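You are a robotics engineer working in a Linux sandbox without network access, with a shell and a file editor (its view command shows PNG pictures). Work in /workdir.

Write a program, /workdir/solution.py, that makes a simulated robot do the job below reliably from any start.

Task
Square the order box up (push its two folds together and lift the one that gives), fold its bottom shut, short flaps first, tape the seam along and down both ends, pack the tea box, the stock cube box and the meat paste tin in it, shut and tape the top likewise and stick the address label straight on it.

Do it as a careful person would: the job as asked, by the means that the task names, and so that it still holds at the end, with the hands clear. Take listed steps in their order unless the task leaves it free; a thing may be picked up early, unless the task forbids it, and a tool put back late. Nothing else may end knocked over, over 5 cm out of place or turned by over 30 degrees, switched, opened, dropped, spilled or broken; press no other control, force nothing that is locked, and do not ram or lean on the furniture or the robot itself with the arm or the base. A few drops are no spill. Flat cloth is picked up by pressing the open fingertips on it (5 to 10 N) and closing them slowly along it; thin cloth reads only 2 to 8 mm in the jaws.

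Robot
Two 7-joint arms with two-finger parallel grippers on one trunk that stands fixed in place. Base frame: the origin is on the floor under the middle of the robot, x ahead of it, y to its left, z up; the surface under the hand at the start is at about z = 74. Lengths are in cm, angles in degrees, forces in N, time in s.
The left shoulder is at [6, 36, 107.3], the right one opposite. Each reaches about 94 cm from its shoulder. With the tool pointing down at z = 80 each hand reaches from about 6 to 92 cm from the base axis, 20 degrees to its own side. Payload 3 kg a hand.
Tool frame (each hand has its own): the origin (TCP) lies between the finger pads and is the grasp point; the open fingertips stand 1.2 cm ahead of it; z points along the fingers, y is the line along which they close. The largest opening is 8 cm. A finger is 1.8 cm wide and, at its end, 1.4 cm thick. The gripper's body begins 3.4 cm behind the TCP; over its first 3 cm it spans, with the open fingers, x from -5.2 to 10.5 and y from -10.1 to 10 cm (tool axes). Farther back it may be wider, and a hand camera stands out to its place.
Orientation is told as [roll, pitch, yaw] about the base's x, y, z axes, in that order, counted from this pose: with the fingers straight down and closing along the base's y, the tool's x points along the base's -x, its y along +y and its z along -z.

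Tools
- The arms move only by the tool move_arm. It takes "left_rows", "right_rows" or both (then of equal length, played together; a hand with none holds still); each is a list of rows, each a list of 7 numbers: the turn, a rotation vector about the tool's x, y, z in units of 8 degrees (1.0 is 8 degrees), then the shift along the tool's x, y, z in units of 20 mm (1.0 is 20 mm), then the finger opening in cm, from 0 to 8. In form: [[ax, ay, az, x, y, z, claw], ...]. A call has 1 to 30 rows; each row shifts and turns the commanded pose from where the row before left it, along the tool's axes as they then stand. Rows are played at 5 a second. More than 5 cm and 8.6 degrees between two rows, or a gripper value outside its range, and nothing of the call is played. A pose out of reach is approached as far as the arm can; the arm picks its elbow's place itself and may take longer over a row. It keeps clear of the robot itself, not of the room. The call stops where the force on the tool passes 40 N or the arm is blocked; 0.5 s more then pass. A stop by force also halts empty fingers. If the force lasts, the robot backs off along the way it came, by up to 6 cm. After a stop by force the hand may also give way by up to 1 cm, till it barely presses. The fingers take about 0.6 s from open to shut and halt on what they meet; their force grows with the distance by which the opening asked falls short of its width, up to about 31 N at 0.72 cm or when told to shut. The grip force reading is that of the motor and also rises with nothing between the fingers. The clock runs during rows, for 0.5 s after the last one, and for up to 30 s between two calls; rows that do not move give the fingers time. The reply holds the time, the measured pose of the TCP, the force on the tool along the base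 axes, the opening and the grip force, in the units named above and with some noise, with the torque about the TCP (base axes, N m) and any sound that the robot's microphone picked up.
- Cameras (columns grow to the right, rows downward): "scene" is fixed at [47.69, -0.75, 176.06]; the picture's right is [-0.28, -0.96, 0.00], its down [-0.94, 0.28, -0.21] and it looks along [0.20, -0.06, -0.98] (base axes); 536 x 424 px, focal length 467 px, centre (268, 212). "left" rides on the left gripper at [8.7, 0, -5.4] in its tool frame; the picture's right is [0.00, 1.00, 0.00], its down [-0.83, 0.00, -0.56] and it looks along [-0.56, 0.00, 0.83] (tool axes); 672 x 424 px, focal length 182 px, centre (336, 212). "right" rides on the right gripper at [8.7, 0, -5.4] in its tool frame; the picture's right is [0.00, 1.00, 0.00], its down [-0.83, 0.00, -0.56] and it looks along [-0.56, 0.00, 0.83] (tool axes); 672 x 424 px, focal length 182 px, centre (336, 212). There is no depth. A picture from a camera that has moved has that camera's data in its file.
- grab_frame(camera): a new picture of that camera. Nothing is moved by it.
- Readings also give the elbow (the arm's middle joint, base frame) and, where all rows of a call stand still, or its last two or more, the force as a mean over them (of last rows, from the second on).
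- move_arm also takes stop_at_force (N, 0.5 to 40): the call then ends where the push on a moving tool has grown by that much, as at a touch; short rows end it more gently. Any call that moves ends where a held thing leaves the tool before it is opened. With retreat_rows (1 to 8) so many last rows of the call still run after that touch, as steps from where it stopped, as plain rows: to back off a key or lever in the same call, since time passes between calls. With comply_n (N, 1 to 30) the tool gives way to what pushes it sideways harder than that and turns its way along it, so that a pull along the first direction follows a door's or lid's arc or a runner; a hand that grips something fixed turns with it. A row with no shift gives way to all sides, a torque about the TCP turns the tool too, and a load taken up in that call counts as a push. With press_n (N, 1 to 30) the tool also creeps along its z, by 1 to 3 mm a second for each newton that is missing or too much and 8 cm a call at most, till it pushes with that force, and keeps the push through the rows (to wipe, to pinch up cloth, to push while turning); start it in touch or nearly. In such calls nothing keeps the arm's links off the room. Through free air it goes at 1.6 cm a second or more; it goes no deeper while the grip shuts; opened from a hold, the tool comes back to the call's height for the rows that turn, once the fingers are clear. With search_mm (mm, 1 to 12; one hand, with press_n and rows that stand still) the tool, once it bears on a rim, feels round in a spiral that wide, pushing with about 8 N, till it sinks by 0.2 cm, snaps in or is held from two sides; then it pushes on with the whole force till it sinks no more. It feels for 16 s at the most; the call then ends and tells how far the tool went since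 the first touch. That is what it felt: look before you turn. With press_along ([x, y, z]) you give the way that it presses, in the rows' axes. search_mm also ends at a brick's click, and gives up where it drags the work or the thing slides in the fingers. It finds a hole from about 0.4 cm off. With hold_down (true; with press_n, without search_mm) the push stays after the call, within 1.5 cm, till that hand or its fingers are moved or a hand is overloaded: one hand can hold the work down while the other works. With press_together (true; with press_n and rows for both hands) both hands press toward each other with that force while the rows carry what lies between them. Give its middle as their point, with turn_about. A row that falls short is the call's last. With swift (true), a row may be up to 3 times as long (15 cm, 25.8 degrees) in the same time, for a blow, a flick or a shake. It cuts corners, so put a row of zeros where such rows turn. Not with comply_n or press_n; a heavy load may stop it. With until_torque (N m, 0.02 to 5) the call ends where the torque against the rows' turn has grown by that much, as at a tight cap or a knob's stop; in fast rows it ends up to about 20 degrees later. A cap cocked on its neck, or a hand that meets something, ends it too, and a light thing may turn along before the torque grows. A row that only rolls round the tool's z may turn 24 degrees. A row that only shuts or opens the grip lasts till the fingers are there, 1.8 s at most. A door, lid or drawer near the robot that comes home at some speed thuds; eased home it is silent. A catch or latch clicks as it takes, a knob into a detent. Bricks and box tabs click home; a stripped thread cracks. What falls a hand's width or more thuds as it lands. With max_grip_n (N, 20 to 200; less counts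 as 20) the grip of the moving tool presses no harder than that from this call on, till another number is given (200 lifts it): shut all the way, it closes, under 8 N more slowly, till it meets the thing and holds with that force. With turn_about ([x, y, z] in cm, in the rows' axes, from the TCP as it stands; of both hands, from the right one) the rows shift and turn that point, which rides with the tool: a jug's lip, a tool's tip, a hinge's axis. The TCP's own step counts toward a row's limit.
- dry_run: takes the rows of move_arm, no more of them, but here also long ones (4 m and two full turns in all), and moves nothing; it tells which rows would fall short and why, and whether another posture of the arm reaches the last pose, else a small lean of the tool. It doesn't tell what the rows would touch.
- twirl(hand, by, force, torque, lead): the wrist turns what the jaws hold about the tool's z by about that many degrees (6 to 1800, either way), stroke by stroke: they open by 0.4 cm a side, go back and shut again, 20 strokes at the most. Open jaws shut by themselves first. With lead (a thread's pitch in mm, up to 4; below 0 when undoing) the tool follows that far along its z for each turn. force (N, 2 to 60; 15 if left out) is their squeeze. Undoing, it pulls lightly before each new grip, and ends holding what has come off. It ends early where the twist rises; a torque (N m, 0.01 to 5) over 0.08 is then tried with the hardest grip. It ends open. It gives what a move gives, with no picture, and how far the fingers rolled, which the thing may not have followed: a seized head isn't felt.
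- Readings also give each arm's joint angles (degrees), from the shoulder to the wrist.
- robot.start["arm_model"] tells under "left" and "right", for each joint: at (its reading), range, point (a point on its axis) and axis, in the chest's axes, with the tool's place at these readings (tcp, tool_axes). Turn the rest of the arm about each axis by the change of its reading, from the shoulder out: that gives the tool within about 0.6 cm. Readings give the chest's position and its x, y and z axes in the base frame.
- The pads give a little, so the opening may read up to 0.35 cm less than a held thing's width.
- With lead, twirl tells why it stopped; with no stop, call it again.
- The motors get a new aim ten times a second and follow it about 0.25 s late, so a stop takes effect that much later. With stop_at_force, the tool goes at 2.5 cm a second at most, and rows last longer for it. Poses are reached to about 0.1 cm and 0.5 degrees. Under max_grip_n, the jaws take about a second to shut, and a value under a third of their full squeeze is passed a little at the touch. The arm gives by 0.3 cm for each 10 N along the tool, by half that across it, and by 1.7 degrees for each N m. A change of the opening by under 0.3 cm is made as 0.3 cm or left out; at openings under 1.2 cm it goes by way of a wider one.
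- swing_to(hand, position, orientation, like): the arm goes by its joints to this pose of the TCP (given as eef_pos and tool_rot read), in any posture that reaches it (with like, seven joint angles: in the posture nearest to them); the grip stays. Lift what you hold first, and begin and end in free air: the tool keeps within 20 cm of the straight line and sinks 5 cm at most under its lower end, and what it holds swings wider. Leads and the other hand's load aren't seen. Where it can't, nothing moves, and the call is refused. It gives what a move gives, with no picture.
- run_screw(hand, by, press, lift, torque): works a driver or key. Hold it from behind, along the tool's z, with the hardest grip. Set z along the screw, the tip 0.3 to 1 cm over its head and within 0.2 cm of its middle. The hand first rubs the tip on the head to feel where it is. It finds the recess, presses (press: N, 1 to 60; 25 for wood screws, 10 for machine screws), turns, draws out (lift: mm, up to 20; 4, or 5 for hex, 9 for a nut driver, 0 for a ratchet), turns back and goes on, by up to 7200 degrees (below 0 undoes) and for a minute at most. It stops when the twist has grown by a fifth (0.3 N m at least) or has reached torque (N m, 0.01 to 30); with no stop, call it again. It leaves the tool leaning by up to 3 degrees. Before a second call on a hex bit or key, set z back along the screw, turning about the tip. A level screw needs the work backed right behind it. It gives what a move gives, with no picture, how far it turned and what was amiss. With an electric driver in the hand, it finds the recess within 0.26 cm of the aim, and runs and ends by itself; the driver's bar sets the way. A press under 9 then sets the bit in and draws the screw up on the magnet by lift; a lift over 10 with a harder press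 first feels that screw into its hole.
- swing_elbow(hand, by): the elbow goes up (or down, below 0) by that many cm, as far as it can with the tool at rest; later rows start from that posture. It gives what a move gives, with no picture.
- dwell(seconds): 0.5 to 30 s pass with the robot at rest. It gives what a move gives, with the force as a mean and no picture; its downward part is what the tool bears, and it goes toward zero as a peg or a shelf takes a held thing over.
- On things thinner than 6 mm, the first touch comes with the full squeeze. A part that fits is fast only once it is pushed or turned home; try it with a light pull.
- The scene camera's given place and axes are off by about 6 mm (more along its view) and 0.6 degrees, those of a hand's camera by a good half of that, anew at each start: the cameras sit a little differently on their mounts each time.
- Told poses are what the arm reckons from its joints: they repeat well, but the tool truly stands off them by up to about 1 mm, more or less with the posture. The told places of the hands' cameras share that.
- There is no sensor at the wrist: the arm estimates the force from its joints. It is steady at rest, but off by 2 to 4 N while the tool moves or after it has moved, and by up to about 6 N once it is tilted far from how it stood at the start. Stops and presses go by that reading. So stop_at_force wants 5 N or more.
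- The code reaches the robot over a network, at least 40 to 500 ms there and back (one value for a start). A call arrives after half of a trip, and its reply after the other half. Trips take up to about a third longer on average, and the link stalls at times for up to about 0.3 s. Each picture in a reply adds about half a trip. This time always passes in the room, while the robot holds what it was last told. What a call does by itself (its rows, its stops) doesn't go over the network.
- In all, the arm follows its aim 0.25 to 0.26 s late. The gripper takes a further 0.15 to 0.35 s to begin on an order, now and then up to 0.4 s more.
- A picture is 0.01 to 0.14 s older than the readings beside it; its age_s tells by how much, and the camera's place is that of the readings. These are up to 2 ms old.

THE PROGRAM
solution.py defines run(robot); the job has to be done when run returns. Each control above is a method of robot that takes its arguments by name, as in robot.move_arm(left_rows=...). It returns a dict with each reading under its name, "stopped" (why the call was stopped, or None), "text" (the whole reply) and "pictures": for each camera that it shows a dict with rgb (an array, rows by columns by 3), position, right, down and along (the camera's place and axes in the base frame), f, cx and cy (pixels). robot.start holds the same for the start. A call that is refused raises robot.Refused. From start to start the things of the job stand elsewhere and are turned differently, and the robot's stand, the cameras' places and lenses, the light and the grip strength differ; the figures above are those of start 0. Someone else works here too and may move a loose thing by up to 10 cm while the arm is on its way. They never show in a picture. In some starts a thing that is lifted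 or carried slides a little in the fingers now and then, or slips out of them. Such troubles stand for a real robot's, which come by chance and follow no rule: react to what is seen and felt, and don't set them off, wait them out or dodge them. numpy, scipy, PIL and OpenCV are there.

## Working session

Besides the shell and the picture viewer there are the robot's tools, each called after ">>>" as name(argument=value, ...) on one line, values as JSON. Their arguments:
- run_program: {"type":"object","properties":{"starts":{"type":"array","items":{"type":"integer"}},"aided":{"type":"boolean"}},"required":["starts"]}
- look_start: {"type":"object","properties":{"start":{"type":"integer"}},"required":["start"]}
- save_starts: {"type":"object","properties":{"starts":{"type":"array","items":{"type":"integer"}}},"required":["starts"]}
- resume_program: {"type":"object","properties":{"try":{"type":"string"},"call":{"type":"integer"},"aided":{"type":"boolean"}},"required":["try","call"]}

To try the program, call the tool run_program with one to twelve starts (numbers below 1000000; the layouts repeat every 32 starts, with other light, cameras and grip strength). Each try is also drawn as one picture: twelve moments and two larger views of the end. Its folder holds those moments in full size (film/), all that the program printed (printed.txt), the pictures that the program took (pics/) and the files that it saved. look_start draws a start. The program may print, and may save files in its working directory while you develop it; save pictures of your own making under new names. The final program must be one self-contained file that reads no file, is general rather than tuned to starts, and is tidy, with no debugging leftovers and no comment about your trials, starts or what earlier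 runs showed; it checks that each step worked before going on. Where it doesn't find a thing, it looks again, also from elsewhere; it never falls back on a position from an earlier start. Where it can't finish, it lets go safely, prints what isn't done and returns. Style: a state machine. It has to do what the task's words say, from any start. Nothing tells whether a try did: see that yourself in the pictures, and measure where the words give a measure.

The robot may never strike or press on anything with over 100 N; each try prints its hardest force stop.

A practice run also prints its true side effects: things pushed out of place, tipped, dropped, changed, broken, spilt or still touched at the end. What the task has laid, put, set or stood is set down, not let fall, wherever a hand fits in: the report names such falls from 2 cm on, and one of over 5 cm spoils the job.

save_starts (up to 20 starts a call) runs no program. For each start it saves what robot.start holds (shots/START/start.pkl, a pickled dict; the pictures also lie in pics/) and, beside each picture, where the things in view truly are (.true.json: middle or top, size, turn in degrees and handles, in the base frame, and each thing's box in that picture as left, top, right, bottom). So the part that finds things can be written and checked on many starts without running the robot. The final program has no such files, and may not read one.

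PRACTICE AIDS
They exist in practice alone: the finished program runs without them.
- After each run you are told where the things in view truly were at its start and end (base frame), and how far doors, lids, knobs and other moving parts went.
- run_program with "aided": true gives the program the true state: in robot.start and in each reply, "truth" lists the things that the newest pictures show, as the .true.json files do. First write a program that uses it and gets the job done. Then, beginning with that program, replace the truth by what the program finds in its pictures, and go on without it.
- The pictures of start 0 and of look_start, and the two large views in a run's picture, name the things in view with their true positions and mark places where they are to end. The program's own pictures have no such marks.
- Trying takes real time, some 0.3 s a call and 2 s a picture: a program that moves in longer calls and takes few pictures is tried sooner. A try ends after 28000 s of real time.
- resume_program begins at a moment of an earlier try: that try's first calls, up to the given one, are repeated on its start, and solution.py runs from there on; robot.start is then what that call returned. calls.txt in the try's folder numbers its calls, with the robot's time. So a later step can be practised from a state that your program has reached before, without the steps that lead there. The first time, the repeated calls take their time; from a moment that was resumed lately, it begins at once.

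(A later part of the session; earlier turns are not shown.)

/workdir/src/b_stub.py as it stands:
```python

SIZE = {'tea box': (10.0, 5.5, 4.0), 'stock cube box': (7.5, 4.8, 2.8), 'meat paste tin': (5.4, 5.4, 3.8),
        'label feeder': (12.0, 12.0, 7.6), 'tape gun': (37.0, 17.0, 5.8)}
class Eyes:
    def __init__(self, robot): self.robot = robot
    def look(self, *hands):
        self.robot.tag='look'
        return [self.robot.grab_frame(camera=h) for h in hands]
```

```bash
cd /workdir; ls; wc -l src/*; cat mk.py
```

```text
c_job_old.py
cal.py
cal2.py
chk.py
col.py
data.py
e.py
e_square.py
ed.py
ev.py
ev1.py
ev2.py
ev3.py
ev4.py
ev5.py
goods.py
inhand.py
k1.py
k2.py
k3.py
k4.py
k5.py
k6.py
kin.py
lay.py
lib0.py
lib1.py
mk.py
mont.py
pics
pl.sh
runs
shots
solution.py
src
st1.py
start0
tab.py
tab2.py
v
vis.py
zoom.py
  249 src/a_base.py
    8 src/b_stub.py
  338 src/b_vision.py
  818 src/c_job.py
  147 src/d_dev.py
 1560 total
import sys,argparse,base64,glob,os
p=argparse.ArgumentParser(); p.add_argument('-r',nargs=2); p.add_argument('--stop',default=''); p.add_argument('--final',action='store_true'); p.add_argument('--see',action='store_true'); p.add_argument('--go',action='store_true'); p.add_argument('-j',action='store_true'); p.add_argument('-e')
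a=p.parse_args(); S='/workdir/src/'
vis='b_vision.py' if os.path.exists(S+'b_vision.py') else 'b_stub.py'
s=''.join(open(S+f).read() for f in ('a_base.py',vis,'c_job.py'))
if not a.final:
    R=''
    if a.r:
        d="/workdir/runs/"+a.r[0]; R=base64.b64encode(open(f'{d}/state_{a.r[1]}.pkl','rb').read()).decode(); print(d,a.r[1])
    s+=f"\nRESUME={R!r}; STOP={a.stop.split(',')!r}; TRUE={not a.see}; HALT={not a.go}; JOINTS={a.j}\n"+open(S+'d_dev.py').read()
    if a.e: s+=open(a.e).read()
open('/workdir/solution.py','w').write(s); compile(s,'solution.py','exec')
```

```bash
cd /workdir; cat src/a_base.py
```

```text
"""Erect, fill, tape and label the order box with two arms.

The job is a state machine (class Job). Each state looks with the hand cameras,
acts, checks the result and names the next state.

A pose is a pair (position, axes): the TCP in the base frame and a matrix whose
columns are the tool's x, y and z. Lengths are in cm, angles in degrees.
"""
from collections import Counter
from dataclasses import astuple, dataclass, replace
from functools import partial
from itertools import combinations, islice, product

import cv2
import numpy as np
from numpy.lib.stride_tricks import sliding_window_view
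from scipy.ndimage import map_coordinates
from scipy.optimize import least_squares
from scipy.spatial.transform import Rotation

X, Y, Z = np.eye(3)
TABLE = 74.0
SIDE = {'left': 1, 'right': -1}
SHOULDER = {hand: np.array([6.0, 36.0 * side, 107.3]) for hand, side in SIDE.items()}
TOOL_DOWN = np.diag([-1.0, 1.0, -1.0])
PLAIN_POSTURE = [0, -22, 10, 138, 0, 45, 15]

# The order box.
LENGTH, WIDTH, WALL, FLAP, BOARD = 24.0, 17.0, 10.1, 8.5, 0.35
HALF_LENGTH, HALF_WIDTH = LENGTH / 2 + BOARD, WIDTH / 2 + BOARD
TUBE = WALL + 2 * FLAP

# The tape gun: its roller in the tool frame of the hand that holds it.
ROLLER, ROLLER_RADIUS = np.array([-17.25, -3.3, 0.0]), 1.25
HANDLE_WIDTH, HANDLE_HEIGHT = 2.2, 2.9


class Setback(Exception):
    """A step has not worked. The job goes on from the state back_to, or else tries the same one again."""

    def __init__(self, trouble, back_to=None):
        super().__init__(trouble)
        self.back_to = back_to


def check(condition, trouble, back_to=None):
    if not condition:
        raise Setback(trouble, back_to)


# ---------------------------------------------------------------- geometry

def sind(angle):
    return np.sin(np.radians(angle))


def cosd(angle):
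    return np.cos(np.radians(angle))


def unit(vector):
    return np.asarray(vector, float) / np.linalg.norm(vector)


def heading(angle):
    return np.array([cosd(angle), sind(angle), 0.0])


def bearing(vector):
    return np.degrees(np.arctan2(vector[1], vector[0]))


def wrap(angle, period=360):
    return (angle + period / 2) % period - period / 2


def rot(axis, angle):
    return Rotation.from_rotvec(unit(axis) * np.radians(angle)).as_matrix()


def axes(z, x):
    """Tool axes with the fingers along z and the camera's side toward x."""
    z = unit(z)
    x = unit(x - z * (x @ z))
    return np.column_stack([x, np.cross(z, x), z])


def placing(tool_point, point, tool_axes):
    """The pose that brings a point of the tool to a point of the room."""
    return point - tool_axes @ np.asarray(tool_point, float), tool_axes


def shifted(pose, shift):
    return pose[0] + shift, pose[1]


def turn_between(start, end):
    return Rotation.from_matrix(start.T @ end).as_rotvec()


@dataclass
class Spot:
    """A place on the table with a direction."""
    x: float
    y: float
    yaw: float

    @property
    def centre(self):
        return np.array([self.x, self.y, TABLE])

    @property
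    def along(self):
        return heading(self.yaw)

    @property
    def across(self):
        return heading(self.yaw + 90)

    def point(self, along=0.0, across=0.0, up=0.0):
        return self.centre + along * self.along + across * self.across + up * Z

    def moved(self, along=0.0, across=0.0):
        return Spot(*self.point(along, across)[:2], self.yaw)

    def toward(self, other, share):
        return Spot(*(mine + share * (theirs - mine) for mine, theirs in zip(astuple(self), astuple(other))))

    def distance(self, other):
        return np.hypot(self.x - other.x, self.y - other.y)


# ------------------------------------------------------------------ motion

class Arms:
    """Turns paths of poses into rows and keeps the latest readings."""

    def __init__(self, robot):
        self.robot = robot
        self.reading = robot.start
        self.claw = {hand: 8.0 for hand in SIDE}
        self.aim = {hand: self.pose(hand) for hand in SIDE}
        self.heard = ''

    def pose(self, hand):
        turn = Rotation.from_euler('xyz', self.reading[hand + '_tool_rot'], degrees=True)
        return np.array(self.reading[hand + '_eef_pos'], float), turn.as_matrix() @ TOOL_DOWN

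    def point(self, hand, tool_point):
        position, tool_axes = self.pose(hand)
        return position + tool_axes @ tool_point

    def force(self, hand):
        return np.array(self.reading[hand + '_wrist_force'], float)

    def squeeze(self, leftward):
        """How hard the two hands push toward each other."""
        return (self.force('left') - self.force('right')) @ leftward / 2

    def width(self, hand):
        return self.reading[hand + '_width']

    def sync(self, *hands):
        for hand in hands:
            self.aim[hand] = self.pose(hand)

    def rows(self, hand, poses):
        rows, (position, tool_axes) = [], self.aim[hand]
        for next_position, next_axes in poses:
            turn = np.degrees(turn_between(tool_axes, next_axes)) / 8
            shift = tool_axes.T @ (next_position - position) / 2
            rows.append([*turn.tolist(), *shift.tolist(), float(self.claw[hand])])
            position, tool_axes = next_position, next_axes
        return rows

    def subdivide(self, path, step, turn, pivot):
        """One pose a row for each hand. The tool's point pivot goes in straight lines."""
        fine = {hand: [] for hand in path[0]}
        last = self.aim
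        for poses in path:
            starts = {hand: last[hand][0] + last[hand][1] @ pivot for hand in fine}
            shifts = {hand: poses[hand][0] + poses[hand][1] @ pivot - starts[hand] for hand in fine}
            turns = {hand: turn_between(last[hand][1], poses[hand][1]) for hand in fine}
            count = int(np.ceil(max(max(np.linalg.norm(shifts[hand]) / step,
                                        np.degrees(np.linalg.norm(turns[hand])) / turn, 0.5)
                                    for hand in fine) - 1e-6))
            for hand, k in product(fine, np.arange(1, count + 1) / count):
                tool_axes = last[hand][1] @ Rotation.from_rotvec(k * turns[hand]).as_matrix()
                fine[hand].append(placing(pivot, starts[hand] + k * shifts[hand], tool_axes))
            last = poses
        return fine

    def move(self, path, step=4.5, turn=8.0, claw=None, pivot=np.zeros(3), **options):
        """Play a list of {hand: pose}, at most step cm and turn degrees a row. False if stopped."""
        fine = self.subdivide(path, step, turn, pivot)
        if claw is not None:
            self.claw.update(dict.fromkeys(fine, claw))
        self.heard = ''
        for first in range(0, len(next(iter(fine.values()))), 30):
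            part = {hand: poses[first:first + 30] for hand, poses in fine.items()}
            rows = {hand + '_rows': self.rows(hand, poses) for hand, poses in part.items()}
            self.reading = self.robot.move_arm(**rows, **options)
            self.heard += ' '.join(line for line in self.reading['text'].splitlines() if line.startswith('heard'))
            self.aim = {**self.aim, **{hand: poses[-1] for hand, poses in part.items()}}
            short = any(np.linalg.norm(self.pose(hand)[0] - self.aim[hand][0]) > 2.0 for hand in part)
            if self.reading['stopped'] or short:
                self.sync(*part)
                return False
        return True

    def go(self, hand, *poses, **options):
        return self.move([{hand: pose} for pose in poses], **options)

    def shift(self, shifts, **options):
        return self.move([{hand: shifted(self.aim[hand], by) for hand, by in shifts.items()}], **options)

    def travel(self, path, **options):
        """A move through free air, which has to arrive."""
        self.sync(*path[0])
        check(self.move(path, **options), self.reading['stopped'] or 'an arm did not reach its place')
        if any(self.lags(hand) for hand in path[0]):
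            self.sync(*path[0])
            self.move(path[-1:])

    def lags(self, hand):
        (position, tool_axes), aim = self.pose(hand), self.aim[hand]
        return np.linalg.norm(position - aim[0]) > 0.25 or np.linalg.norm(turn_between(tool_axes, aim[1])) > 0.015

    def unwind(self, hand):
        """If the arm has wound its shoulder or forearm up, swing it back to the plain posture."""
        if np.abs(self.reading[hand + '_joint angles'][0:5:2]).max() > 75:
            self.reading = self.robot.swing_to(hand=hand, position=self.reading[hand + '_eef_pos'],
                                               orientation=self.reading[hand + '_tool_rot'], like=PLAIN_POSTURE)
            self.sync(hand)

    def grip(self, hand, opening, **options):
        self.go(hand, self.aim[hand], self.aim[hand], claw=opening, **options)
        return self.width(hand)

    def reaches(self, hand, *poses):
        return 'every row is in reach' in self.robot.dry_run(**{hand + '_rows': self.rows(hand, poses)})['text']

    def bear_down(self, hand, force, unloaded):
        """From a touch, press down until the hand bears that force more than unloaded."""
        for _ in range(4):
            missing = force - (self.force(hand) - unloaded)[2]
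            if missing < 2:
                return
            self.shift({hand: -min(missing / 35, 0.4) * Z})
```

```bash
cd /workdir; cat src/b_vision.py
```

```text
# ------------------------------------------------------------------ models
# A model is a list of convex faces in the frame of its Spot: along, across, up.

def rectangle(length, width, along=0.0, across=0.0):
    return np.array([(1, 1), (-1, 1), (-1, -1), (1, -1)]) * (length / 2, width / 2) + (along, across)


def circle(radius, along=0.0, across=0.0):
    return np.array([(along + radius * cosd(a), across + radius * sind(a)) for a in range(0, 360, 18)])


def sheet(outline, height):
    return np.column_stack([outline, np.full(len(outline), height)])


def prism(outline, low, high):
    bottom, top = sheet(outline, low), sheet(outline, high)
    return [top] + [np.array([bottom[k - 1], bottom[k], top[k], top[k - 1]]) for k in range(len(top))]


def section(shear):
    """The corners of the box, seen along its tube."""
    signs = rectangle(2, 2)
    return signs @ [[LENGTH / 2 + BOARD * sind(shear), 0], [HALF_WIDTH * cosd(shear), WIDTH / 2 * sind(shear) + BOARD]]


def flaps(rim, angles, outward=Z):
    """The flaps on a rim, counted left, near, right, far. At 0 they go on from the walls, at 90 they are shut."""
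    faces = []
    for start, end, angle in zip(rim, np.roll(rim, -1, axis=0), angles):
        edge = unit(end - start)
        hinge = np.array([start + 0.5 * edge, end - 0.5 * edge]) + BOARD * sind(angle) * outward
        faces.append(np.vstack([hinge, hinge[::-1] + FLAP * (outward * cosd(angle) + np.cross(Z, edge) * sind(angle))]))
    return faces


def lying_tube(shear):
    corners = section(shear)
    faces = prism(corners, -WALL / 2, WALL / 2)[1:]
    for end in (-1, 1):
        faces += flaps(sheet(corners, end * WALL / 2), np.zeros(4), end * Z)
    return [face[:, (2, 0, 1)] * (1, -1, 1) + corners[0, 1] * Z for face in faces]


def standing_box(deck, shear, *flap_angles):
    faces = prism(section(shear), 0, deck - BOARD)
    return faces + flaps(faces[0], flap_angles)


FLAP_ANGLES = {'open': (0, 0, 0, 0), 'short flaps shut': (0, 90, 0, 90), 'long flaps ajar': (45, 90, 45, 90),
               'shut': (90, 90, 90, 90)}

GOODS = {'tea box': (10.0, 5.5, 4.0), 'stock cube box': (7.5, 4.8, 2.8), 'meat paste tin': (5.4, 5.4, 3.8)}

HANDLE = prism(rectangle(12.8, 2.0, -5.55), 1.6, 4.3)

# For each thing on the table: its colour, the parts that have that colour and the ways it may be turned.
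# The gun's Spot is where the jaws take it.
LOOKS = {
    'tea box': ('green', prism(rectangle(10.0, 5.5), 0, 4.0), range(0, 180, 20)),
    'stock cube box': ('orange', prism(rectangle(7.5, 4.8), 0, 2.8), range(0, 180, 20)),
    'meat paste tin': ('gold', [sheet(circle(2.7), 3.8)], [0]),
    'tape gun': ('red', HANDLE + [sheet(circle(3.6, 6.85, 2.75), 5.4)], range(-48, 49, 8)),
    'label feeder': ('dark', prism(rectangle(11.0, 12.0), 0, 7.3), range(-36, 37, 18)),
}
LABEL_PAPER = [sheet(rectangle(9.8, 7.6, -0.8), 0)]
FEEDER_HEIGHT = 7.5

# The room that each takes up, in blocks of length, width, height, along and across.
BLOCKS = {
    **{name: [(*size, 0, 0)] for name, size in GOODS.items()},
    'tape gun': [(13, 2.4, 4.4, -5.5, 0), (10.6, 10.6, 5.8, 6.9, 2.7), (10, 6, 5.6, 14, -1.5)],
    'label feeder': [(14.2, 12, 7.7, -1.5, 0)],
}


# ------------------------------------------------------------------ vision

def ramp(value, zero, one):
    return np.clip((value - zero) / (one - zero), 0, 1)


class View:
    """The part of a hand camera's picture that is clear of the fingers."""

    ROWS = 262
    # Hue, its tolerance, and the strengths at which a colour begins and is full.
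    HUES = {'card': (55, 25, 0.06, 0.3), 'orange': (55, 20, 0.3, 0.55), 'gold': (85, 15, 0.08, 0.25),
            'green': (160, 25, 0.06, 0.25), 'red': (4, 18, 0.25, 0.6)}

    def __init__(self, hand, picture):
        self.hand = hand
        self.told = np.array(picture['position']), np.column_stack([picture[key] for key in ('right', 'down', 'along')])
        self.position, self.axes = self.told
        self.focal, self.centre = picture['f'], np.array([picture['cx'], picture['cy']]) - 0.5
        rgb = np.asarray(picture['rgb'], np.uint8)
        self.grey = cv2.cvtColor(rgb[:self.ROWS], cv2.COLOR_RGB2GRAY)
        # Colours are taken relative to the grey things in view, starting from the gripper's body.
        logs = np.log(cv2.GaussianBlur(rgb.astype(np.float32), (0, 0), 0.8) + 6)
        chroma, light = -np.diff(logs, axis=2), logs.mean(axis=2)
        neutral = np.linalg.norm(chroma - np.median(chroma[-30:], axis=(0, 1)), axis=2) < 0.1
        chroma = (chroma - np.median(chroma[neutral], axis=0))[:self.ROWS]
        self.light = (light - np.median(light[neutral]))[:self.ROWS]
        self.hue = np.degrees(np.arctan2(chroma[..., 1], chroma[..., 0]))
        self.strength = np.linalg.norm(chroma, axis=2)
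        self.maps = {}

    def correct(self, error):
        """Allow for the camera's seat on its mount: a shift and a turn in its own axes."""
        position, camera_axes = self.told
        self.position = position + camera_axes @ error[:3]
        self.axes = camera_axes @ Rotation.from_rotvec(error[3:], degrees=True).as_matrix()
        return self

    def project(self, points):
        local = (points - self.position) @ self.axes
        return self.centre + self.focal * local[..., :2] / np.maximum(local[..., 2:], 0.5)

    def colour_map(self, colour):
        """From 0 to 1, how much each pixel has that colour. Print is filled in."""
        if colour not in self.maps:
            if colour in self.HUES:
                hue, tolerance, faint, full = self.HUES[colour]
                share = ramp(np.abs(wrap(self.hue - hue)), tolerance + 8, tolerance) * ramp(self.strength, faint, full)
            else:
                share = ramp(self.strength, 0.28, 0.16) * ramp(self.light, *{'dark': (-0.3, -0.6), 'white': (-0.1, 0.25)}[colour])
            size = 3 if colour in ('card', 'red', 'dark') else 7
            self.maps[colour] = cv2.morphologyEx(share.astype(np.float32), cv2.MORPH_CLOSE, np.ones((size, size)))
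        return self.maps[colour]

    @staticmethod
    def sample(image, pixels, outside=0.0):
        return map_coordinates(image, [pixels[..., 1], pixels[..., 0]], order=1, cval=outside, output=float)

    def share(self, colour, points):
        return self.sample(self.colour_map(colour), self.project(points))

    def outline(self, faces, points, tangents):
        """Which points on the edges lie on the outline of the faces, and its outward normals there."""
        silhouette = np.zeros(np.add(self.grey.shape, 400), np.uint8)
        for face in faces:
            corners = np.clip(self.project(face) + 200, -9000, 9000)
            cv2.fillConvexPoly(silhouette, np.round(corners * 8).astype(np.int32), 1, shift=3)
        pixels = self.project(points)
        normals = (self.project(points + 0.05 * tangents) - pixels) @ [[0, 1], [-1, 0]]
        normals /= np.linalg.norm(normals, axis=1, keepdims=True) + 1e-9
        behind, ahead = (self.sample(silhouette, pixels + 200 + side * 2 * normals) for side in (-1, 1))
        chosen = np.flatnonzero(np.abs(behind - ahead) > 0.9)
        return chosen, pixels[chosen], (normals * np.sign(behind - ahead)[:, None])[chosen]

    def edges(self, colour, pixels, normals, reach):
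        """How far along each normal the colour ends; nan where it does not."""
        steps = np.arange(-reach - 2.5, reach + 2.51, 0.25)
        profiles = self.sample(self.colour_map(colour), pixels[:, None] + steps[:, None] * normals[:, None], np.nan)
        weights = np.sin(np.linspace(0, 2 * np.pi, 21))
        drops = np.nan_to_num(sliding_window_view(profiles, 21, axis=1) @ weights / weights[:10].sum())
        offsets = steps[10:-10]
        best = np.argmax(drops - 0.15 * np.abs(offsets) / reach, axis=1)
        return np.where(drops.max(axis=1, initial=0) > 0.3, offsets[best], np.nan)

    def features(self):
        """Rays in the camera's axes to the picture's key points, and their descriptors."""
        points, descriptors = cv2.SIFT_create(contrastThreshold=0.02, enable_precise_upscale=True).detectAndCompute(self.grey, None)
        rays = sheet((np.array([point.pt for point in points]) - self.centre) / self.focal, 1)
        return (rays / np.linalg.norm(rays, axis=1, keepdims=True),
                np.sqrt(descriptors / descriptors.sum(axis=1, keepdims=True)))


def ray_gaps(first, second, first_rays, second_rays):
    """By what angle, in radians, rays from two views miss each other."""
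    base = unit(second.position - first.position)
    first_rays, second_rays = first_rays @ first.axes.T, second_rays @ second.axes.T
    first_normals, second_normals = np.cross(base, first_rays), np.cross(base, second_rays)
    return ((first_normals * second_rays).sum(axis=-1)
            / np.sqrt((first_normals ** 2).sum(axis=-1) + (second_normals ** 2).sum(axis=-1)))


def search(views, colour, faces, spots, height):
    """The likeliest of the spots, best first: the model has its colour there and its surroundings have not."""
    inside = np.vstack([face.mean(axis=0) + 0.8 * (np.vstack([face, (face + np.roll(face, 1, axis=0)) / 2]) - face.mean(axis=0))
                        for face in faces] + [face.mean(axis=0) for face in faces])
    low, high = inside.min(axis=0), inside.max(axis=0)
    ring = sheet((low + high)[:2] / 2 + circle(1.0) * (0.7 * (high - low)[:2] + 2), (low + high)[2] / 2)
    merits = []
    for part in np.array_split(spots, len(spots) // 1500 + 1):
        turns = Rotation.from_euler('z', part[:, 2:], degrees=True).as_matrix()
        points = np.vstack([inside, ring]) @ turns.transpose(0, 2, 1) + sheet(part[:, :2], TABLE + height)[:, None]
        shares = sum(view.share(colour, points) for view in views)
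        merits.extend(shares[:, :len(inside)].mean(axis=1) - 0.6 * shares[:, len(inside):].mean(axis=1))
    merits = np.array(merits)
    while merits.max() > 0.15:
        best = spots[np.argmax(merits)]
        merits[np.linalg.norm((spots - best) * (1, 1, 0.03), axis=1) < 4] = 0
        yield best


def fit(views, colour, model, guess, height):
    """Move x, y, yaw and the model's own angles until its outline lies on the colour's edges.

    Returns them with the share of the outline that does, in each view.
    """
    def placed(values):
        turn = rot(Z, values[2])
        return [face @ turn.T + (values[0], values[1], TABLE + height) for face in model(*values[3:])]

    def sides(values):
        faces = placed(values)
        starts = np.vstack(faces)
        return starts, np.vstack([np.roll(face, -1, axis=0) for face in faces]) - starts

    def edge_points(values):
        starts, spans = sides(values)
        return starts[owners] + fractions[:, None] * spans[owners]

    def misses(values):
        points = edge_points(values)
        return np.concatenate([((view.project(points[chosen]) - targets) * normals).sum(axis=1)
                               for view, chosen, targets, normals in matches] + [(values - guess)[2:] / 15])

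    values = guess = np.array(guess, float)
    counts = np.ceil(np.linalg.norm(sides(values)[1], axis=1) / 0.9).astype(int)
    owners = np.repeat(np.arange(len(counts)), counts)
    fractions = np.concatenate([(np.arange(count) + 0.5) / count for count in counts])
    for reach in (14, 9, 6, 4, 3, 2):
        matches, support = [], []
        for view in views:
            chosen, pixels, normals = view.outline(placed(values), edge_points(values), sides(values)[1][owners])
            offsets = view.edges(colour, pixels, normals, reach)
            seen = np.isfinite(offsets)
            matches.append((view, chosen[seen], (pixels + offsets[:, None] * normals)[seen], normals[seen]))
            in_picture = np.isfinite(view.sample(view.light, pixels, np.nan))
            support.append(np.sum(np.abs(offsets[seen]) < reach) / max(in_picture.sum(), len(chosen) / 2, 1))
        values = least_squares(misses, values, bounds=(guess - 20, guess + 20), loss='cauchy', f_scale=reach / 3, max_nfev=8).x
    return values, np.array(support)


def locate(views, colour, model, spots, angles=(), height=0.0, tries=8):
    """The best fit from among the spots, and its support in each view."""
    fits = [((0, 0, 0), np.zeros(len(views)))]
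    for spot in islice(search(views, colour, model(*angles), spots, height), tries):
        fits.append(fit(views, colour, model, [*spot, *angles], height))
        if fits[-1][1].mean() > 0.8:
            break
    values, support = max(fits, key=lambda found: found[1].max() + found[1].mean())
    return Spot(*values[:3]), support


def grid(xs, ys, yaws):
    return np.array(list(product(xs, ys, yaws)), float)


def around(spot, span, turn):
    offsets = np.arange(-span, span + 0.1, 1.5)
    return grid(spot.x + offsets, spot.y + offsets, spot.yaw + np.arange(-turn, turn + 1, 10))


def see_box(views, shapes, yaw, deck):
    """Which of the shapes the box has and where it is, or None. The first shape has the benefit of the doubt."""
    models = {'flat': (partial(lying_tube, 2), ()), 'lying': (lying_tube, (63,)),
              **{shape: (partial(standing_box, deck), (90, *angles)) for shape, angles in FLAP_ANGLES.items()}}
    spots = grid(np.arange(48, 87, 2), np.arange(-40, 21, 2), yaw + np.arange(-25, 26, 10))
    fits = {shape: locate(views, 'card', models[shape][0], spots, models[shape][1], tries=2) for shape in shapes}
    shape = max(fits, key=lambda shape: fits[shape][1].mean() + 0.08 * (shape == shapes[0]))
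    spot, support = fits[shape]
    return (shape, replace(spot, yaw=wrap(spot.yaw + 35, 180) - 35)) if support.mean() > 0.55 else None


def see_thing(views, name, height=0.0, near=None, sure=0.68):
    """Where the thing is, or None."""
    colour, faces, yaws = LOOKS[name]
    spots = around(near, 12, 0) if near else grid(np.arange(42, 97, 1.5), np.arange(-76, 53, 1.5), [0])
    spot, support = locate(views, colour, lambda: faces, np.vstack([spots * (1, 1, 0) + (0, 0, yaw) for yaw in yaws]),
                           height=height)
    return spot if support.max() > sure else None


def see_gun_slip(views, pose):
    """How the gun has shifted and turned in the jaws of the hand at that pose, in its tool frame, or None."""
    # It can only move in the plane of the pads, so that plane takes the table's place.
    plane = pose[1][:, (0, 2, 1)] * (-1, 1, 1)
    for view in views:
        view.position, view.axes = (view.position - pose[0]) @ plane + TABLE * Z, plane.T @ view.axes
    handle = [(face - HANDLE_HEIGHT * Z)[:, (0, 2, 1)] * (1, -1, 1) for face in HANDLE]
    spot, support = locate(views, 'red', lambda: handle, grid((-1, 0, 1), (-1, 0, 1), range(-20, 25, 4)))
    return (np.array([-spot.x, 0, spot.y]), rot(Y, spot.yaw)) if support.max() > 0.5 else None


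def see_label(views, near, height):
    spot, support = locate(views, 'white', lambda: LABEL_PAPER, around(near, 7.5, 30), height=height)
    return spot if support.max() > 0.7 else None


def see_tape(views, box, deck):
    """Whether tape covers both sides of the seam and runs down the near end."""
    def covered(points, beside):
        def strength(view, across):
            return view.sample(view.strength, view.project(points + across * box.across), np.nan)
        return max(np.mean(np.minimum(strength(view, -0.6), strength(view, 0.6))
                           > np.fmin(strength(view, -beside), strength(view, beside)) + 0.08) for view in views)
    return (covered(np.array([box.point(along, 0, deck) for along in range(-11, 12)]), 6) > 0.85
            and covered(np.array([box.point(-HALF_LENGTH, 0, deck - down) for down in (1, 1.5, 2, 2.5, 3)]), 6) > 0.7)


class Cameras:
    """The two hand cameras."""

    def __init__(self, robot):
        self.robot = robot
        self.errors = {hand: np.zeros(6) for hand in SIDE}

    def look(self, *hands):
        return [View(hand, self.robot.grab_frame(camera=hand)['pictures'][hand]).correct(self.errors[hand])
                for hand in hands]

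    def calibrate(self, views):
        """Find how the cameras sit on their mounts, from points that several views share."""
        matches = []
        for (first, (rays, looks)), (second, (other_rays, other_looks)) in combinations(
                [(view, view.features()) for view in views], 2):
            likeness = looks @ other_looks.T * (np.abs(ray_gaps(first, second, rays[:, None], other_rays)) < 0.03)
            partners = likeness.argmax(axis=1)
            second_best, best = np.sort(likeness, axis=1)[:, -2:].T
            sure = ((likeness.argmax(axis=0)[partners] == np.arange(len(rays)))
                    & (best > 0.88) & (1 - best < 0.55 * (1 - second_best)))
            matches.append((first, second, rays[sure], other_rays[partners[sure]]))

        def misses(errors):
            self.errors = dict(zip(SIDE, errors.reshape(2, 6)))
            for view in views:
                view.correct(self.errors[view.hand])
            return np.concatenate([views[0].focal * ray_gaps(*match) for match in matches] + [0.6 * errors])

        errors = np.zeros(12)
        for scale in (2, 0.8, 0.3):
            errors = least_squares(misses, errors, loss='cauchy', f_scale=scale).x
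        misses(errors)
```

```bash
cd /workdir; sed -n 1,420p src/c_job.py
```

```text
# --------------------------------------------------------------- clearance

def wrist_of(pose):
    return pose[0] - 20.7 * pose[1][:, 2]


def hand_outline(hand, pose, opening):
    """Points on the outside of a gripper and of the wrist's housing, which faces the elbow."""
    body = product((-2.2, 2.2), np.linspace(-10, 10, 9), (-3.4, -10))
    block = product((-5.2,), (-1.5, 1.5), (-4.6, -8))
    camera = product((6, 8, 10.5), (-1.5, 1.5), (-4.6, -7.5))
    fingers = product((-0.9, 0.9), np.outer((-1, 1), (opening / 2, opening / 2 + 1.4)).ravel(), (1.2,))
    gripper = np.vstack([*body, *block, *camera, *fingers, sheet(circle(5), -14), sheet(circle(5), -20)])
    housing = np.vstack([sheet(circle(5.5, 8.8), side) for side in (-5, 2, 9.5)])[:, (0, 2, 1)]
    wrist_axes = axes(pose[1][:, 2], (SHOULDER[hand] - wrist_of(pose)) / 2 + 22 * Z)
    return np.vstack([pose[0] + gripper @ pose[1].T, wrist_of(pose) + housing @ wrist_axes.T])


def footprint(spot, length, width):
    return np.array([spot.point(a * length / 2, b * width / 2, 1) for a, b in product(np.linspace(-1, 1, 5), repeat=2)])


def clearance(points, spot, blocks):
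    """How far the points keep from blocks that stand on the table; below 0 inside one."""
    blocks = np.array(blocks, float)
    local = (np.atleast_2d(points) - spot.centre) @ np.column_stack([spot.along, spot.across, Z])
    excess = np.abs(local[:, None] - sheet(blocks[:, 3:], 0)) - blocks[:, :3] * (0.5, 0.5, 1)
    return np.min(np.linalg.norm(np.maximum(excess, 0), axis=2) + np.minimum(excess.max(axis=2), 0))


def spare_reach(hand, pose):
    """How much farther the arm could stretch."""
    offset = (SHOULDER[hand] - wrist_of(pose)) @ pose[1]
    return 70.5 - np.hypot(offset[2], np.linalg.norm(offset[:2]) - 8.8)


def pointing_down(swing, tilt=0.0):
    """Tool axes with the camera swung round from the robot's side and lowered by tilt."""
    return rot(Z, swing) @ TOOL_DOWN @ rot(Y, -tilt)


# --------------------------------------------------------------------- job

@dataclass(frozen=True)
class Clamp:
    """Both hands' fingertips against opposite walls of the box. They slide if they lean much."""
    spot: Spot      # under the point between the hands
    half: float     # from that point to the walls
    height: float
    rolls: tuple    # of the left and the right hand, from the camera pointing up
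    gap: float = 0.0
    turn: float = 0.0

    TIP = np.array([0.9, 0.0, 1.2])
    LEAN = 12

    def but(self, **changes):
        return replace(self, **changes)

    def poses(self, *gaps):
        across, poses = self.spot.across, {}
        for (hand, side), roll, gap in zip(SIDE.items(), self.rolls, gaps or [self.gap] * 2):
            tool_axes = rot(across, roll + self.turn) @ axes(-side * across * cosd(self.LEAN) - Z * sind(self.LEAN), Z)
            poses[hand] = placing(self.TIP, self.spot.point(0, side * (self.half + gap), self.height), tool_axes)
        return poses


@dataclass(frozen=True)
class Stowage:
    """How one of the goods is held and where it goes on the floor of the box."""
    hand: str           # its camera points to the long wall on its own side
    place: tuple        # the middle of the thing, along and across the box
    overhang: float     # how far that lies from the TCP toward the camera
    grip_height: float  # the TCP above its underside
    tilt: float = 0.0   # of the hand alone, toward its camera
    lean: float = 0.0   # of hand and thing, away from the robot
    spare: float = 0.0  # left under it, so that the fingers keep off its neighbour


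# The hand all but fills the box, and the short flaps sweep its ends when they are
# creased. So the goods go in near the middle, the lowest first.
STOWAGE = {
    'stock cube box': Stowage('right', (-3.8, -0.1), 2.3, 2.1, lean=20.0),
    'meat paste tin': Stowage('right', (1.45, 5.2), -0.7, 3.3, tilt=16.0),
    'tea box': Stowage('left', (2.05, -3.1), -0.45, 3.7, lean=-8.0, spare=0.7),
}

# Where the left hand goes to calibrate its camera (x, y, height, swing, tilt); the right one mirrors it.
SURVEY = [(50, 24, 29, 0, 40), (62, 38, 30, 25, 5), (66, 26, 28, -30, -5), (68, 32, 30, -85, 15), (60, 30, 30, -45, 25),
          (58, 20, 38, 10, 5)]

# Where the hands go to look at the work: x, to either side of the box, height and tilt.
VIEWPOINTS = [(49, 22, 39, 20), (56, 34, 38, 12), (44, 17, 44, 22)]

# The shapes that the box goes through, each with the state that takes it on from there.
STAGES = {'flat': 'square', 'lying': 'stand_on_end', 'open': 'fold_short_flaps', 'short flaps shut': 'fold_long_flaps',
          'long flaps ajar': 'tape', 'shut': 'inspect_tape'}

OPEN_BOX = (2 * HALF_LENGTH, 2 * HALF_WIDTH, WALL + 2 * BOARD + FLAP, 0, 0)
NO_SLIP = np.zeros(3), np.eye(3)

STEPS = ['square the box up', 'fold the bottom shut', 'tape the bottom', 'pack the goods',
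         'fold the top shut', 'tape the top', 'stick the label on']


class Job:
    """The state machine. Each state is a method that returns the next one."""

    VISITS = 7  # to one state, at one stage of the job

    def __init__(self, robot):
        self.arms = Arms(robot)
        self.cameras = Cameras(robot)
        self.box = Spot(65, -8, 0)  # until it has been seen: in front of the robot
        self.blank = None           # where it lay flat: that much of the table is free
        self.bench = None           # where it is worked on
        self.things = {}
        self.gun_home = None
        self.gun_slip = NO_SLIP     # how the gun has shifted and turned in the jaws
        self.upright = False
        self.packed = set()
        self.done = set()

    def run(self, state='calibrate'):
        visits = Counter()
        while state and visits[state, self.end, len(self.packed)] < self.VISITS:
            visits[state, self.end, len(self.packed)] += 1
            try:
                state = self.step(state)
            except (Setback, self.arms.robot.Refused) as trouble:
                print(f'{state}: {trouble}')
                self.withdraw()
                state = getattr(trouble, 'back_to', None) or state
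        missing = [step for step in STEPS if step not in self.done]
        print('Not done: ' + ', '.join(missing) if missing else 'The order is packed, taped and labelled.')

    def step(self, state):
        return getattr(self, state)()

    def withdraw(self):
        """Let go and take the hands up. A state puts down what it carries before it fails."""
        for hand in SIDE:
            self.arms.sync(hand)
            self.arms.grip(hand, min(self.arms.width(hand) + 1.5, 8))
        self.rise(self.deck + 15)

    def rise(self, height, *hands):
        """Lift the hands straight up to at least that height over the table."""
        hands = hands or SIDE
        self.arms.sync(*hands)
        self.arms.shift({hand: max(0, TABLE + height - self.arms.aim[hand][0][2]) * Z for hand in hands})

    # ---- what is where

    @property
    def end(self):
        """The end of the box that is up."""
        return 'top' if self.upright else 'bottom'

    @property
    def deck(self):
        """The height of that end when it is shut."""
        return 10.64 if self.upright else 18.87

    def seek(self, what, see):
        """Look with both hands, from one viewpoint after another, until see finds it in the views."""
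        for x, aside, up, tilt in VIEWPOINTS:
            self.arms.travel([{hand: (np.array([x, self.box.y + side * aside, TABLE + up]), pointing_down(0, tilt))
                               for hand, side in SIDE.items()}], claw=8)
            for hand in SIDE:
                self.arms.unwind(hand)
            found = see(self.cameras.look(*SIDE))
            if found:
                return found
        raise Setback(f'the {what} is not to be seen')

    def find_box(self, shape, *others):
        """Look at the box and at what is round it. If it has one of the other shapes, go to the state for that."""
        def see(views):
            for name, spot in self.things.items():
                self.things[name] = see_thing(views, name, near=spot) or spot
            return next(filter(None, (see_box(views, (shape, *others), self.box.yaw + turn, self.deck)
                                      for turn in (0, -60, 60))), None)

        seen, self.box = self.seek('box', see)
        check(seen == shape, f'the box is not as expected ({seen})', back_to=STAGES[seen])
        return self.box

    def check_box_stayed(self, shape):
        """A last look from where the hands are."""
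        found = see_box(self.cameras.look(*SIDE), [shape], self.box.yaw, self.deck)
        check(not found or found[1].distance(self.box) < 1.5, 'the box has been moved')

    def find_thing(self, name):
        self.things[name] = self.seek(name, lambda views: see_thing(views, name))
        return self.things[name]

    def look_closely(self, hand, name):
        """Whether the thing has stayed where it was seen."""
        before = self.things[name]
        found = see_thing(self.cameras.look(hand), name, near=before, sure=0.45)
        check(found, f'the {name} is not where it was')
        self.things[name] = found
        return found.distance(before) < 1.5

    def room(self, points, *ignored):
        """How far the points keep from the things on the table."""
        return min((clearance(points, spot, BLOCKS[name]) for name, spot in self.things.items() if name not in ignored),
                   default=np.inf)

    def room_by_box(self, points, *ignored):
        return min(self.room(points, *ignored), clearance(points, self.box, [OPEN_BOX]))

    # ---- getting to know the table

    def calibrate(self):
        views = []
        for x, y, up, swing, tilt in SURVEY:
            self.arms.travel([{hand: (np.array([x, side * y - 4, TABLE + up]), pointing_down(side * swing, tilt))
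                               for hand, side in SIDE.items()}], claw=8)
            views += self.cameras.look(*SIDE)
        self.cameras.calibrate(views)
        return 'survey'

    def survey(self):
        self.blank = self.find_box('flat')
        for name in LOOKS:
            self.find_thing(name)
        return 'square'

    # ---- squaring the box up

    @staticmethod
    def tube_clamp(tube):
        """The two pairs of fingertips stand at an angle, so only a square tube fits between them."""
        return Clamp(tube.moved(-1.2), HALF_LENGTH, 12.0, rolls=(-55, -25))

    def choose_rest(self, blank):
        """Where to slide the blank while it is opened, so that both hands can get at the tube."""
        def merit(spot):
            tube = spot.moved(0, -6.5)
            poses = self.tube_clamp(tube).but(height=10.7).poses(2, 5)
            room = min(self.room(hand_outline(hand, pose, 4.5)) for hand, pose in poses.items())
            reach = min(spare_reach(hand, pose) for hand, pose in poses.items())
            return (min(room - 1.2, 0) + 0.3 * min(reach - 9, 0) + 0.5 * min(self.room(footprint(tube, TUBE, 32)), 0)
                    - 0.08 * spot.distance(blank) - 0.04 * abs(spot.yaw - blank.yaw))

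        return max((replace(blank.moved(0, shift), yaw=blank.yaw + turn)
                    for shift, turn in product(range(0, 7, 2), range(-16, 17, 4))), key=merit)

    def square(self):
        """Push the folds together, lift the one that gives and bend it well past upright."""
        arms, blank = self.arms, self.find_box('flat', 'lying')
        rest = self.choose_rest(blank)

        def hands(shear, squeeze, lift=0.0, roll=None, lean=None, shift=0.0):
            """Finger sides at both folds. Sheared far over, the tube rolls on its lower edge."""
            spot = blank.toward(rest, ramp(shear, 25, 80))
            u, v = spot.along, spot.across
            if roll is None:
                roll = ramp(shear, 40, 80) * bearing((LENGTH + WIDTH * cosd(shear), WIDTH * sind(shear)))
                lift += np.interp(shear, (7, 22, 60, 80), (0, 3, 3, 0)) if cramped else 0
            if lean is None:
                lean = max(0, shear - roll - 42) - (22 * ramp(shear, 25, 10) if cramped else 0)
            left = LENGTH * (v * cosd(roll) + Z * sind(roll))
            right = WIDTH * (-v * cosd(shear - roll) + Z * sind(shear - roll))
            edge = spot.point(0, -shift - (left + right) @ v / 2, BOARD + lift)
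            gap = 0.25 * ramp(shear, 2, 90) - squeeze
            steep = shear - roll - lean
            dodge = max(0, 4.3 * sind(steep) - 5.8 * cosd(steep)) / sind(shear - roll)
            return {'left': placing((-0.9, 0, 1.2), edge + left + (gap + dodge) * v, rot(u, -lean) @ axes(-Z, v)),
                    'right': placing((-0.9, 0, 1.0), edge + right - gap * v, axes(-Z, -v))}

        cramped = self.room(hand_outline('left', (blank.point(0, 22.5, 1.5), axes(-Z, blank.across)), 4), *GOODS) < 1.5
        arms.travel([hands(2, 0, 22), hands(2, 2, 9)], claw=4)
        self.check_box_stayed('flat')

        # Coming down inside the folds and moving out nudges aside what lies too near them.
        arms.travel([hands(2, 2, 5)])
        check(arms.move([hands(2, 2, 1), hands(2, -0.8, 1), hands(2, -0.8)], step=0.5, stop_at_force=12),
              'the fingers met something on their way to the folds')
        unloaded = arms.squeeze(blank.across)
        arms.move([hands(2, 0.4), hands(7, 0.4), hands(7, 0.9)], step=0.2)
        check(arms.squeeze(blank.across) - unloaded > 6, 'the fingers found no folds to push')
        check(arms.move([hands(shear, np.interp(shear, (7, 25), (0.9, 0.4))) for shear in np.linspace(7, 131, 22)[1:]],
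                        step=1.2), 'the blank jammed')
        arms.move([hands(120, 0.4), hands(110, 0.4), hands(103, 0.4, roll=30, shift=1),
                   hands(98, 0.4, roll=20, lean=36, shift=2), hands(92, 0.4, roll=10, lean=30, shift=3),
                   hands(86, 0.4, roll=4, lean=20, shift=3), hands(80, 0.4, roll=0, lean=10, shift=3)], step=1.2)
        arms.move([hands(80, -2, roll=0, lean=10, shift=3), hands(80, -3, 3, roll=0, lean=0, shift=3)], step=0.5)
        arms.shift({'left': 14 * Z, 'right': 2 * Z - 3 * rest.across})
        self.rise(26)
        self.box = rest.moved(0, -6.5)
        return 'stand_on_end'

    def benches(self):
        """Places for the box: within easy reach and about where the blank lay."""
        xs = np.maximum(np.arange(60, 66), self.blank.x - 11)
        return [Spot(x, self.blank.y + dy, -12) for x, dy in product(xs, range(-12, 13))]

    def choose_bench(self):
        def merit(spot):
            room = min(self.room(spot.centre) - 17.5, self.room(spot.centre, *GOODS, 'tape gun') - 21)
            return min(room, 0) + 0.1 * min(room, 4) - 0.05 * abs(spot.y + 8) - 0.1 * abs(spot.x - 62)

        return max(self.benches(), key=merit)

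    def tighten(self, clamp, unloaded):
        """Close both hands on the box until they hold it."""
        while True:
            self.arms.move([clamp.poses()], step=0.4)
            missing = 11 - (self.arms.squeeze(clamp.spot.across) - unloaded)
            if missing < 1.5:
                return clamp
            clamp = clamp.but(gap=clamp.gap - min(missing / 35, 0.3))
            check(clamp.gap > -1.4, 'the hands found no box between them')

    def quarter_turn(self, clamp, unloaded, spot, height):
        """Lift the box, turn its near side up, set it down and let go. Returns the open clamp."""
        arms = self.arms
        way = [clamp.but(spot=clamp.spot.toward(spot, turn / 90), height=22, turn=turn) for turn in range(0, 91, 15)]
        turned = arms.move([held.poses() for held in way], step=1.5)
        above, clamp = (way[-1], way[-1].but(height=height + 0.1)) if turned else (way[0], clamp)
        arms.move([above.poses(), clamp.but(height=clamp.height + 3).poses()], step=1.5)
        held = arms.squeeze(spot.across) - unloaded > 3
        arms.move([clamp.poses(), clamp.poses(), clamp.poses(2, 2)], step=0.4)
        check(turned and held, 'the box was not turned')
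        return clamp.but(gap=2)

    def leave(self, clamp):
        self.arms.move([clamp.but(height=clamp.height + 6, gap=3).poses(), clamp.but(height=34, gap=8).poses()])

    def stand_on_end(self):
        """Clamp the tube between the hands and stand it up with its bottom flaps on top."""
        arms, tube = self.arms, self.find_box('lying', 'flat', 'open')
        self.bench = self.choose_bench()
        clamp = self.tube_clamp(tube)
        hold, low = clamp.height, clamp.but(height=clamp.height - 1.3)
        arms.travel([clamp.but(height=29).poses(3, 6)], claw=4.5)
        check(arms.move([low.poses(2, 5)], step=2), 'a hand met something beside the tube')
        unloaded = arms.squeeze(tube.across)
        arms.move([low.poses(0.3, 2), clamp.but(height=hold - 0.4).poses(0, 0.8), clamp.poses(-0.2, -0.2)], step=0.4)
        clamp = self.tighten(clamp.but(height=hold + 0.3, gap=-0.4), unloaded)
        clamp = self.tighten(clamp.but(height=hold + 1.5), unloaded)
        spot = Spot(self.bench.x + hold - HALF_WIDTH, self.bench.y, 0)
        self.leave(self.quarter_turn(clamp, unloaded, spot, TUBE / 2 + clamp.spot.distance(tube)))
        self.box = replace(self.bench, yaw=-90)
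        return 'fold_short_flaps'

    # ---- folding an end shut

    def slide_box(self, goal, *shapes):
        """Look at the box. Unless it stands at the goal, take it by a long flap and slide it there."""
        arms, start = self.arms, self.find_box(*shapes)
        if start.distance(goal) < 2.5 and abs(start.yaw - goal.yaw) < 6:
            return start

        def pinch(share, up=0.0):
            spot = start.toward(goal, share)
            return (spot.point(0, -(WIDTH + BOARD) / 2, self.deck + FLAP - 2.3 + up),
                    pointing_down(spot.yaw + (180 if min(start.yaw, goal.yaw) < -55 else 0)))

        arms.travel([{'right': pinch(0, 8)}], claw=5)
        check(arms.go('right', pinch(0), step=2), 'the hand came down on the box')
        check(0.15 < arms.grip('right', 0, max_grip_n=200) < 0.8, 'the jaws missed the flap')
        check(arms.go('right', *map(pinch, np.linspace(0, 1, 13)[1:]), step=1.5), 'the box met something')
        arms.grip('right', 4)
        arms.go('right', pinch(1, 8))
        arms.travel([{'right': pinch(0.3, 12)}])
        self.box = goal
        box = self.find_box(*shapes)
        check(box.distance(goal) < 3 and abs(box.yaw - goal.yaw) < 7, 'the box did not follow the hand')
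        return box

    def fold_short_flaps(self):
        """Bend both short flaps far into the box, so that they spring back only to level."""
        arms, hinge = self.arms, self.deck - 0.62
        if self.upright:
            box = self.slide_box(replace(self.bench, yaw=-38), 'open', 'short flaps shut')
        else:
            box = self.find_box('open', 'lying', 'short flaps shut')
            self.done.add('square the box up')

        def hands(angle, radius, gap=0.0, up=0.0):
            poses = {}
            for hand, side in SIDE.items():
                out = -side * box.along
                aside = side * box.across if box.yaw > -55 else -box.across
                tool_axes = rot(np.cross(Z, out), -15 * ramp(angle, 50, 0)) @ axes(-Z, aside * cosd(28) + out * sind(28))
                inner = -np.sign(tool_axes[:, 1] @ out)
                tip = (0.9 * ramp(angle, 70, 100), inner * (5.4 - 1.4 * ramp(angle, 70, 100)), 1.2)
                flap, face = Z * cosd(angle) - out * sind(angle), out * cosd(angle) + Z * sind(angle)
                point = box.point(up=hinge + up) + LENGTH / 2 * out + 2 * aside + radius * flap + (BOARD + gap) * face
                poses[hand] = placing(tip, point, tool_axes)
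            return poses

        def fold(angles):
            return [hands(angle, np.interp(angle, (0, 90, 128, 135), (7, 5, 4, 3.8))) for angle in angles]

        arms.travel([hands(0, 7, 1.8, 5)], claw=8)
        check(arms.move([hands(0, 7, 1.8)], step=0.5, stop_at_force=10), 'a finger came down on a flap')
        check(arms.move(fold(range(0, 121, 10)), step=1), 'the short flaps jammed')
        for angle in range(130, 171, 10):
            if not arms.move(fold((angle - 5, angle)), step=0.4, stop_at_force=14):
                break
        arms.move([dict(arms.aim)] * 10)
        arms.move([hands(back, 4.2) for back in range(angle - 20, 69, -10)], step=1)
        self.rise(self.deck + 14)
        return 'fold_long_flaps'

    def fold_long_flaps(self):
        arms, box = self.arms, self.slide_box(self.bench, 'short flaps shut', 'open', 'long flaps ajar')

        def hands(angle, gap=0.0, up=0.0):
            poses = {}
            for hand, side in SIDE.items():
                out = side * box.across
                flap, face = Z * cosd(angle) - out * sind(angle), out * cosd(angle) + Z * sind(angle)
```

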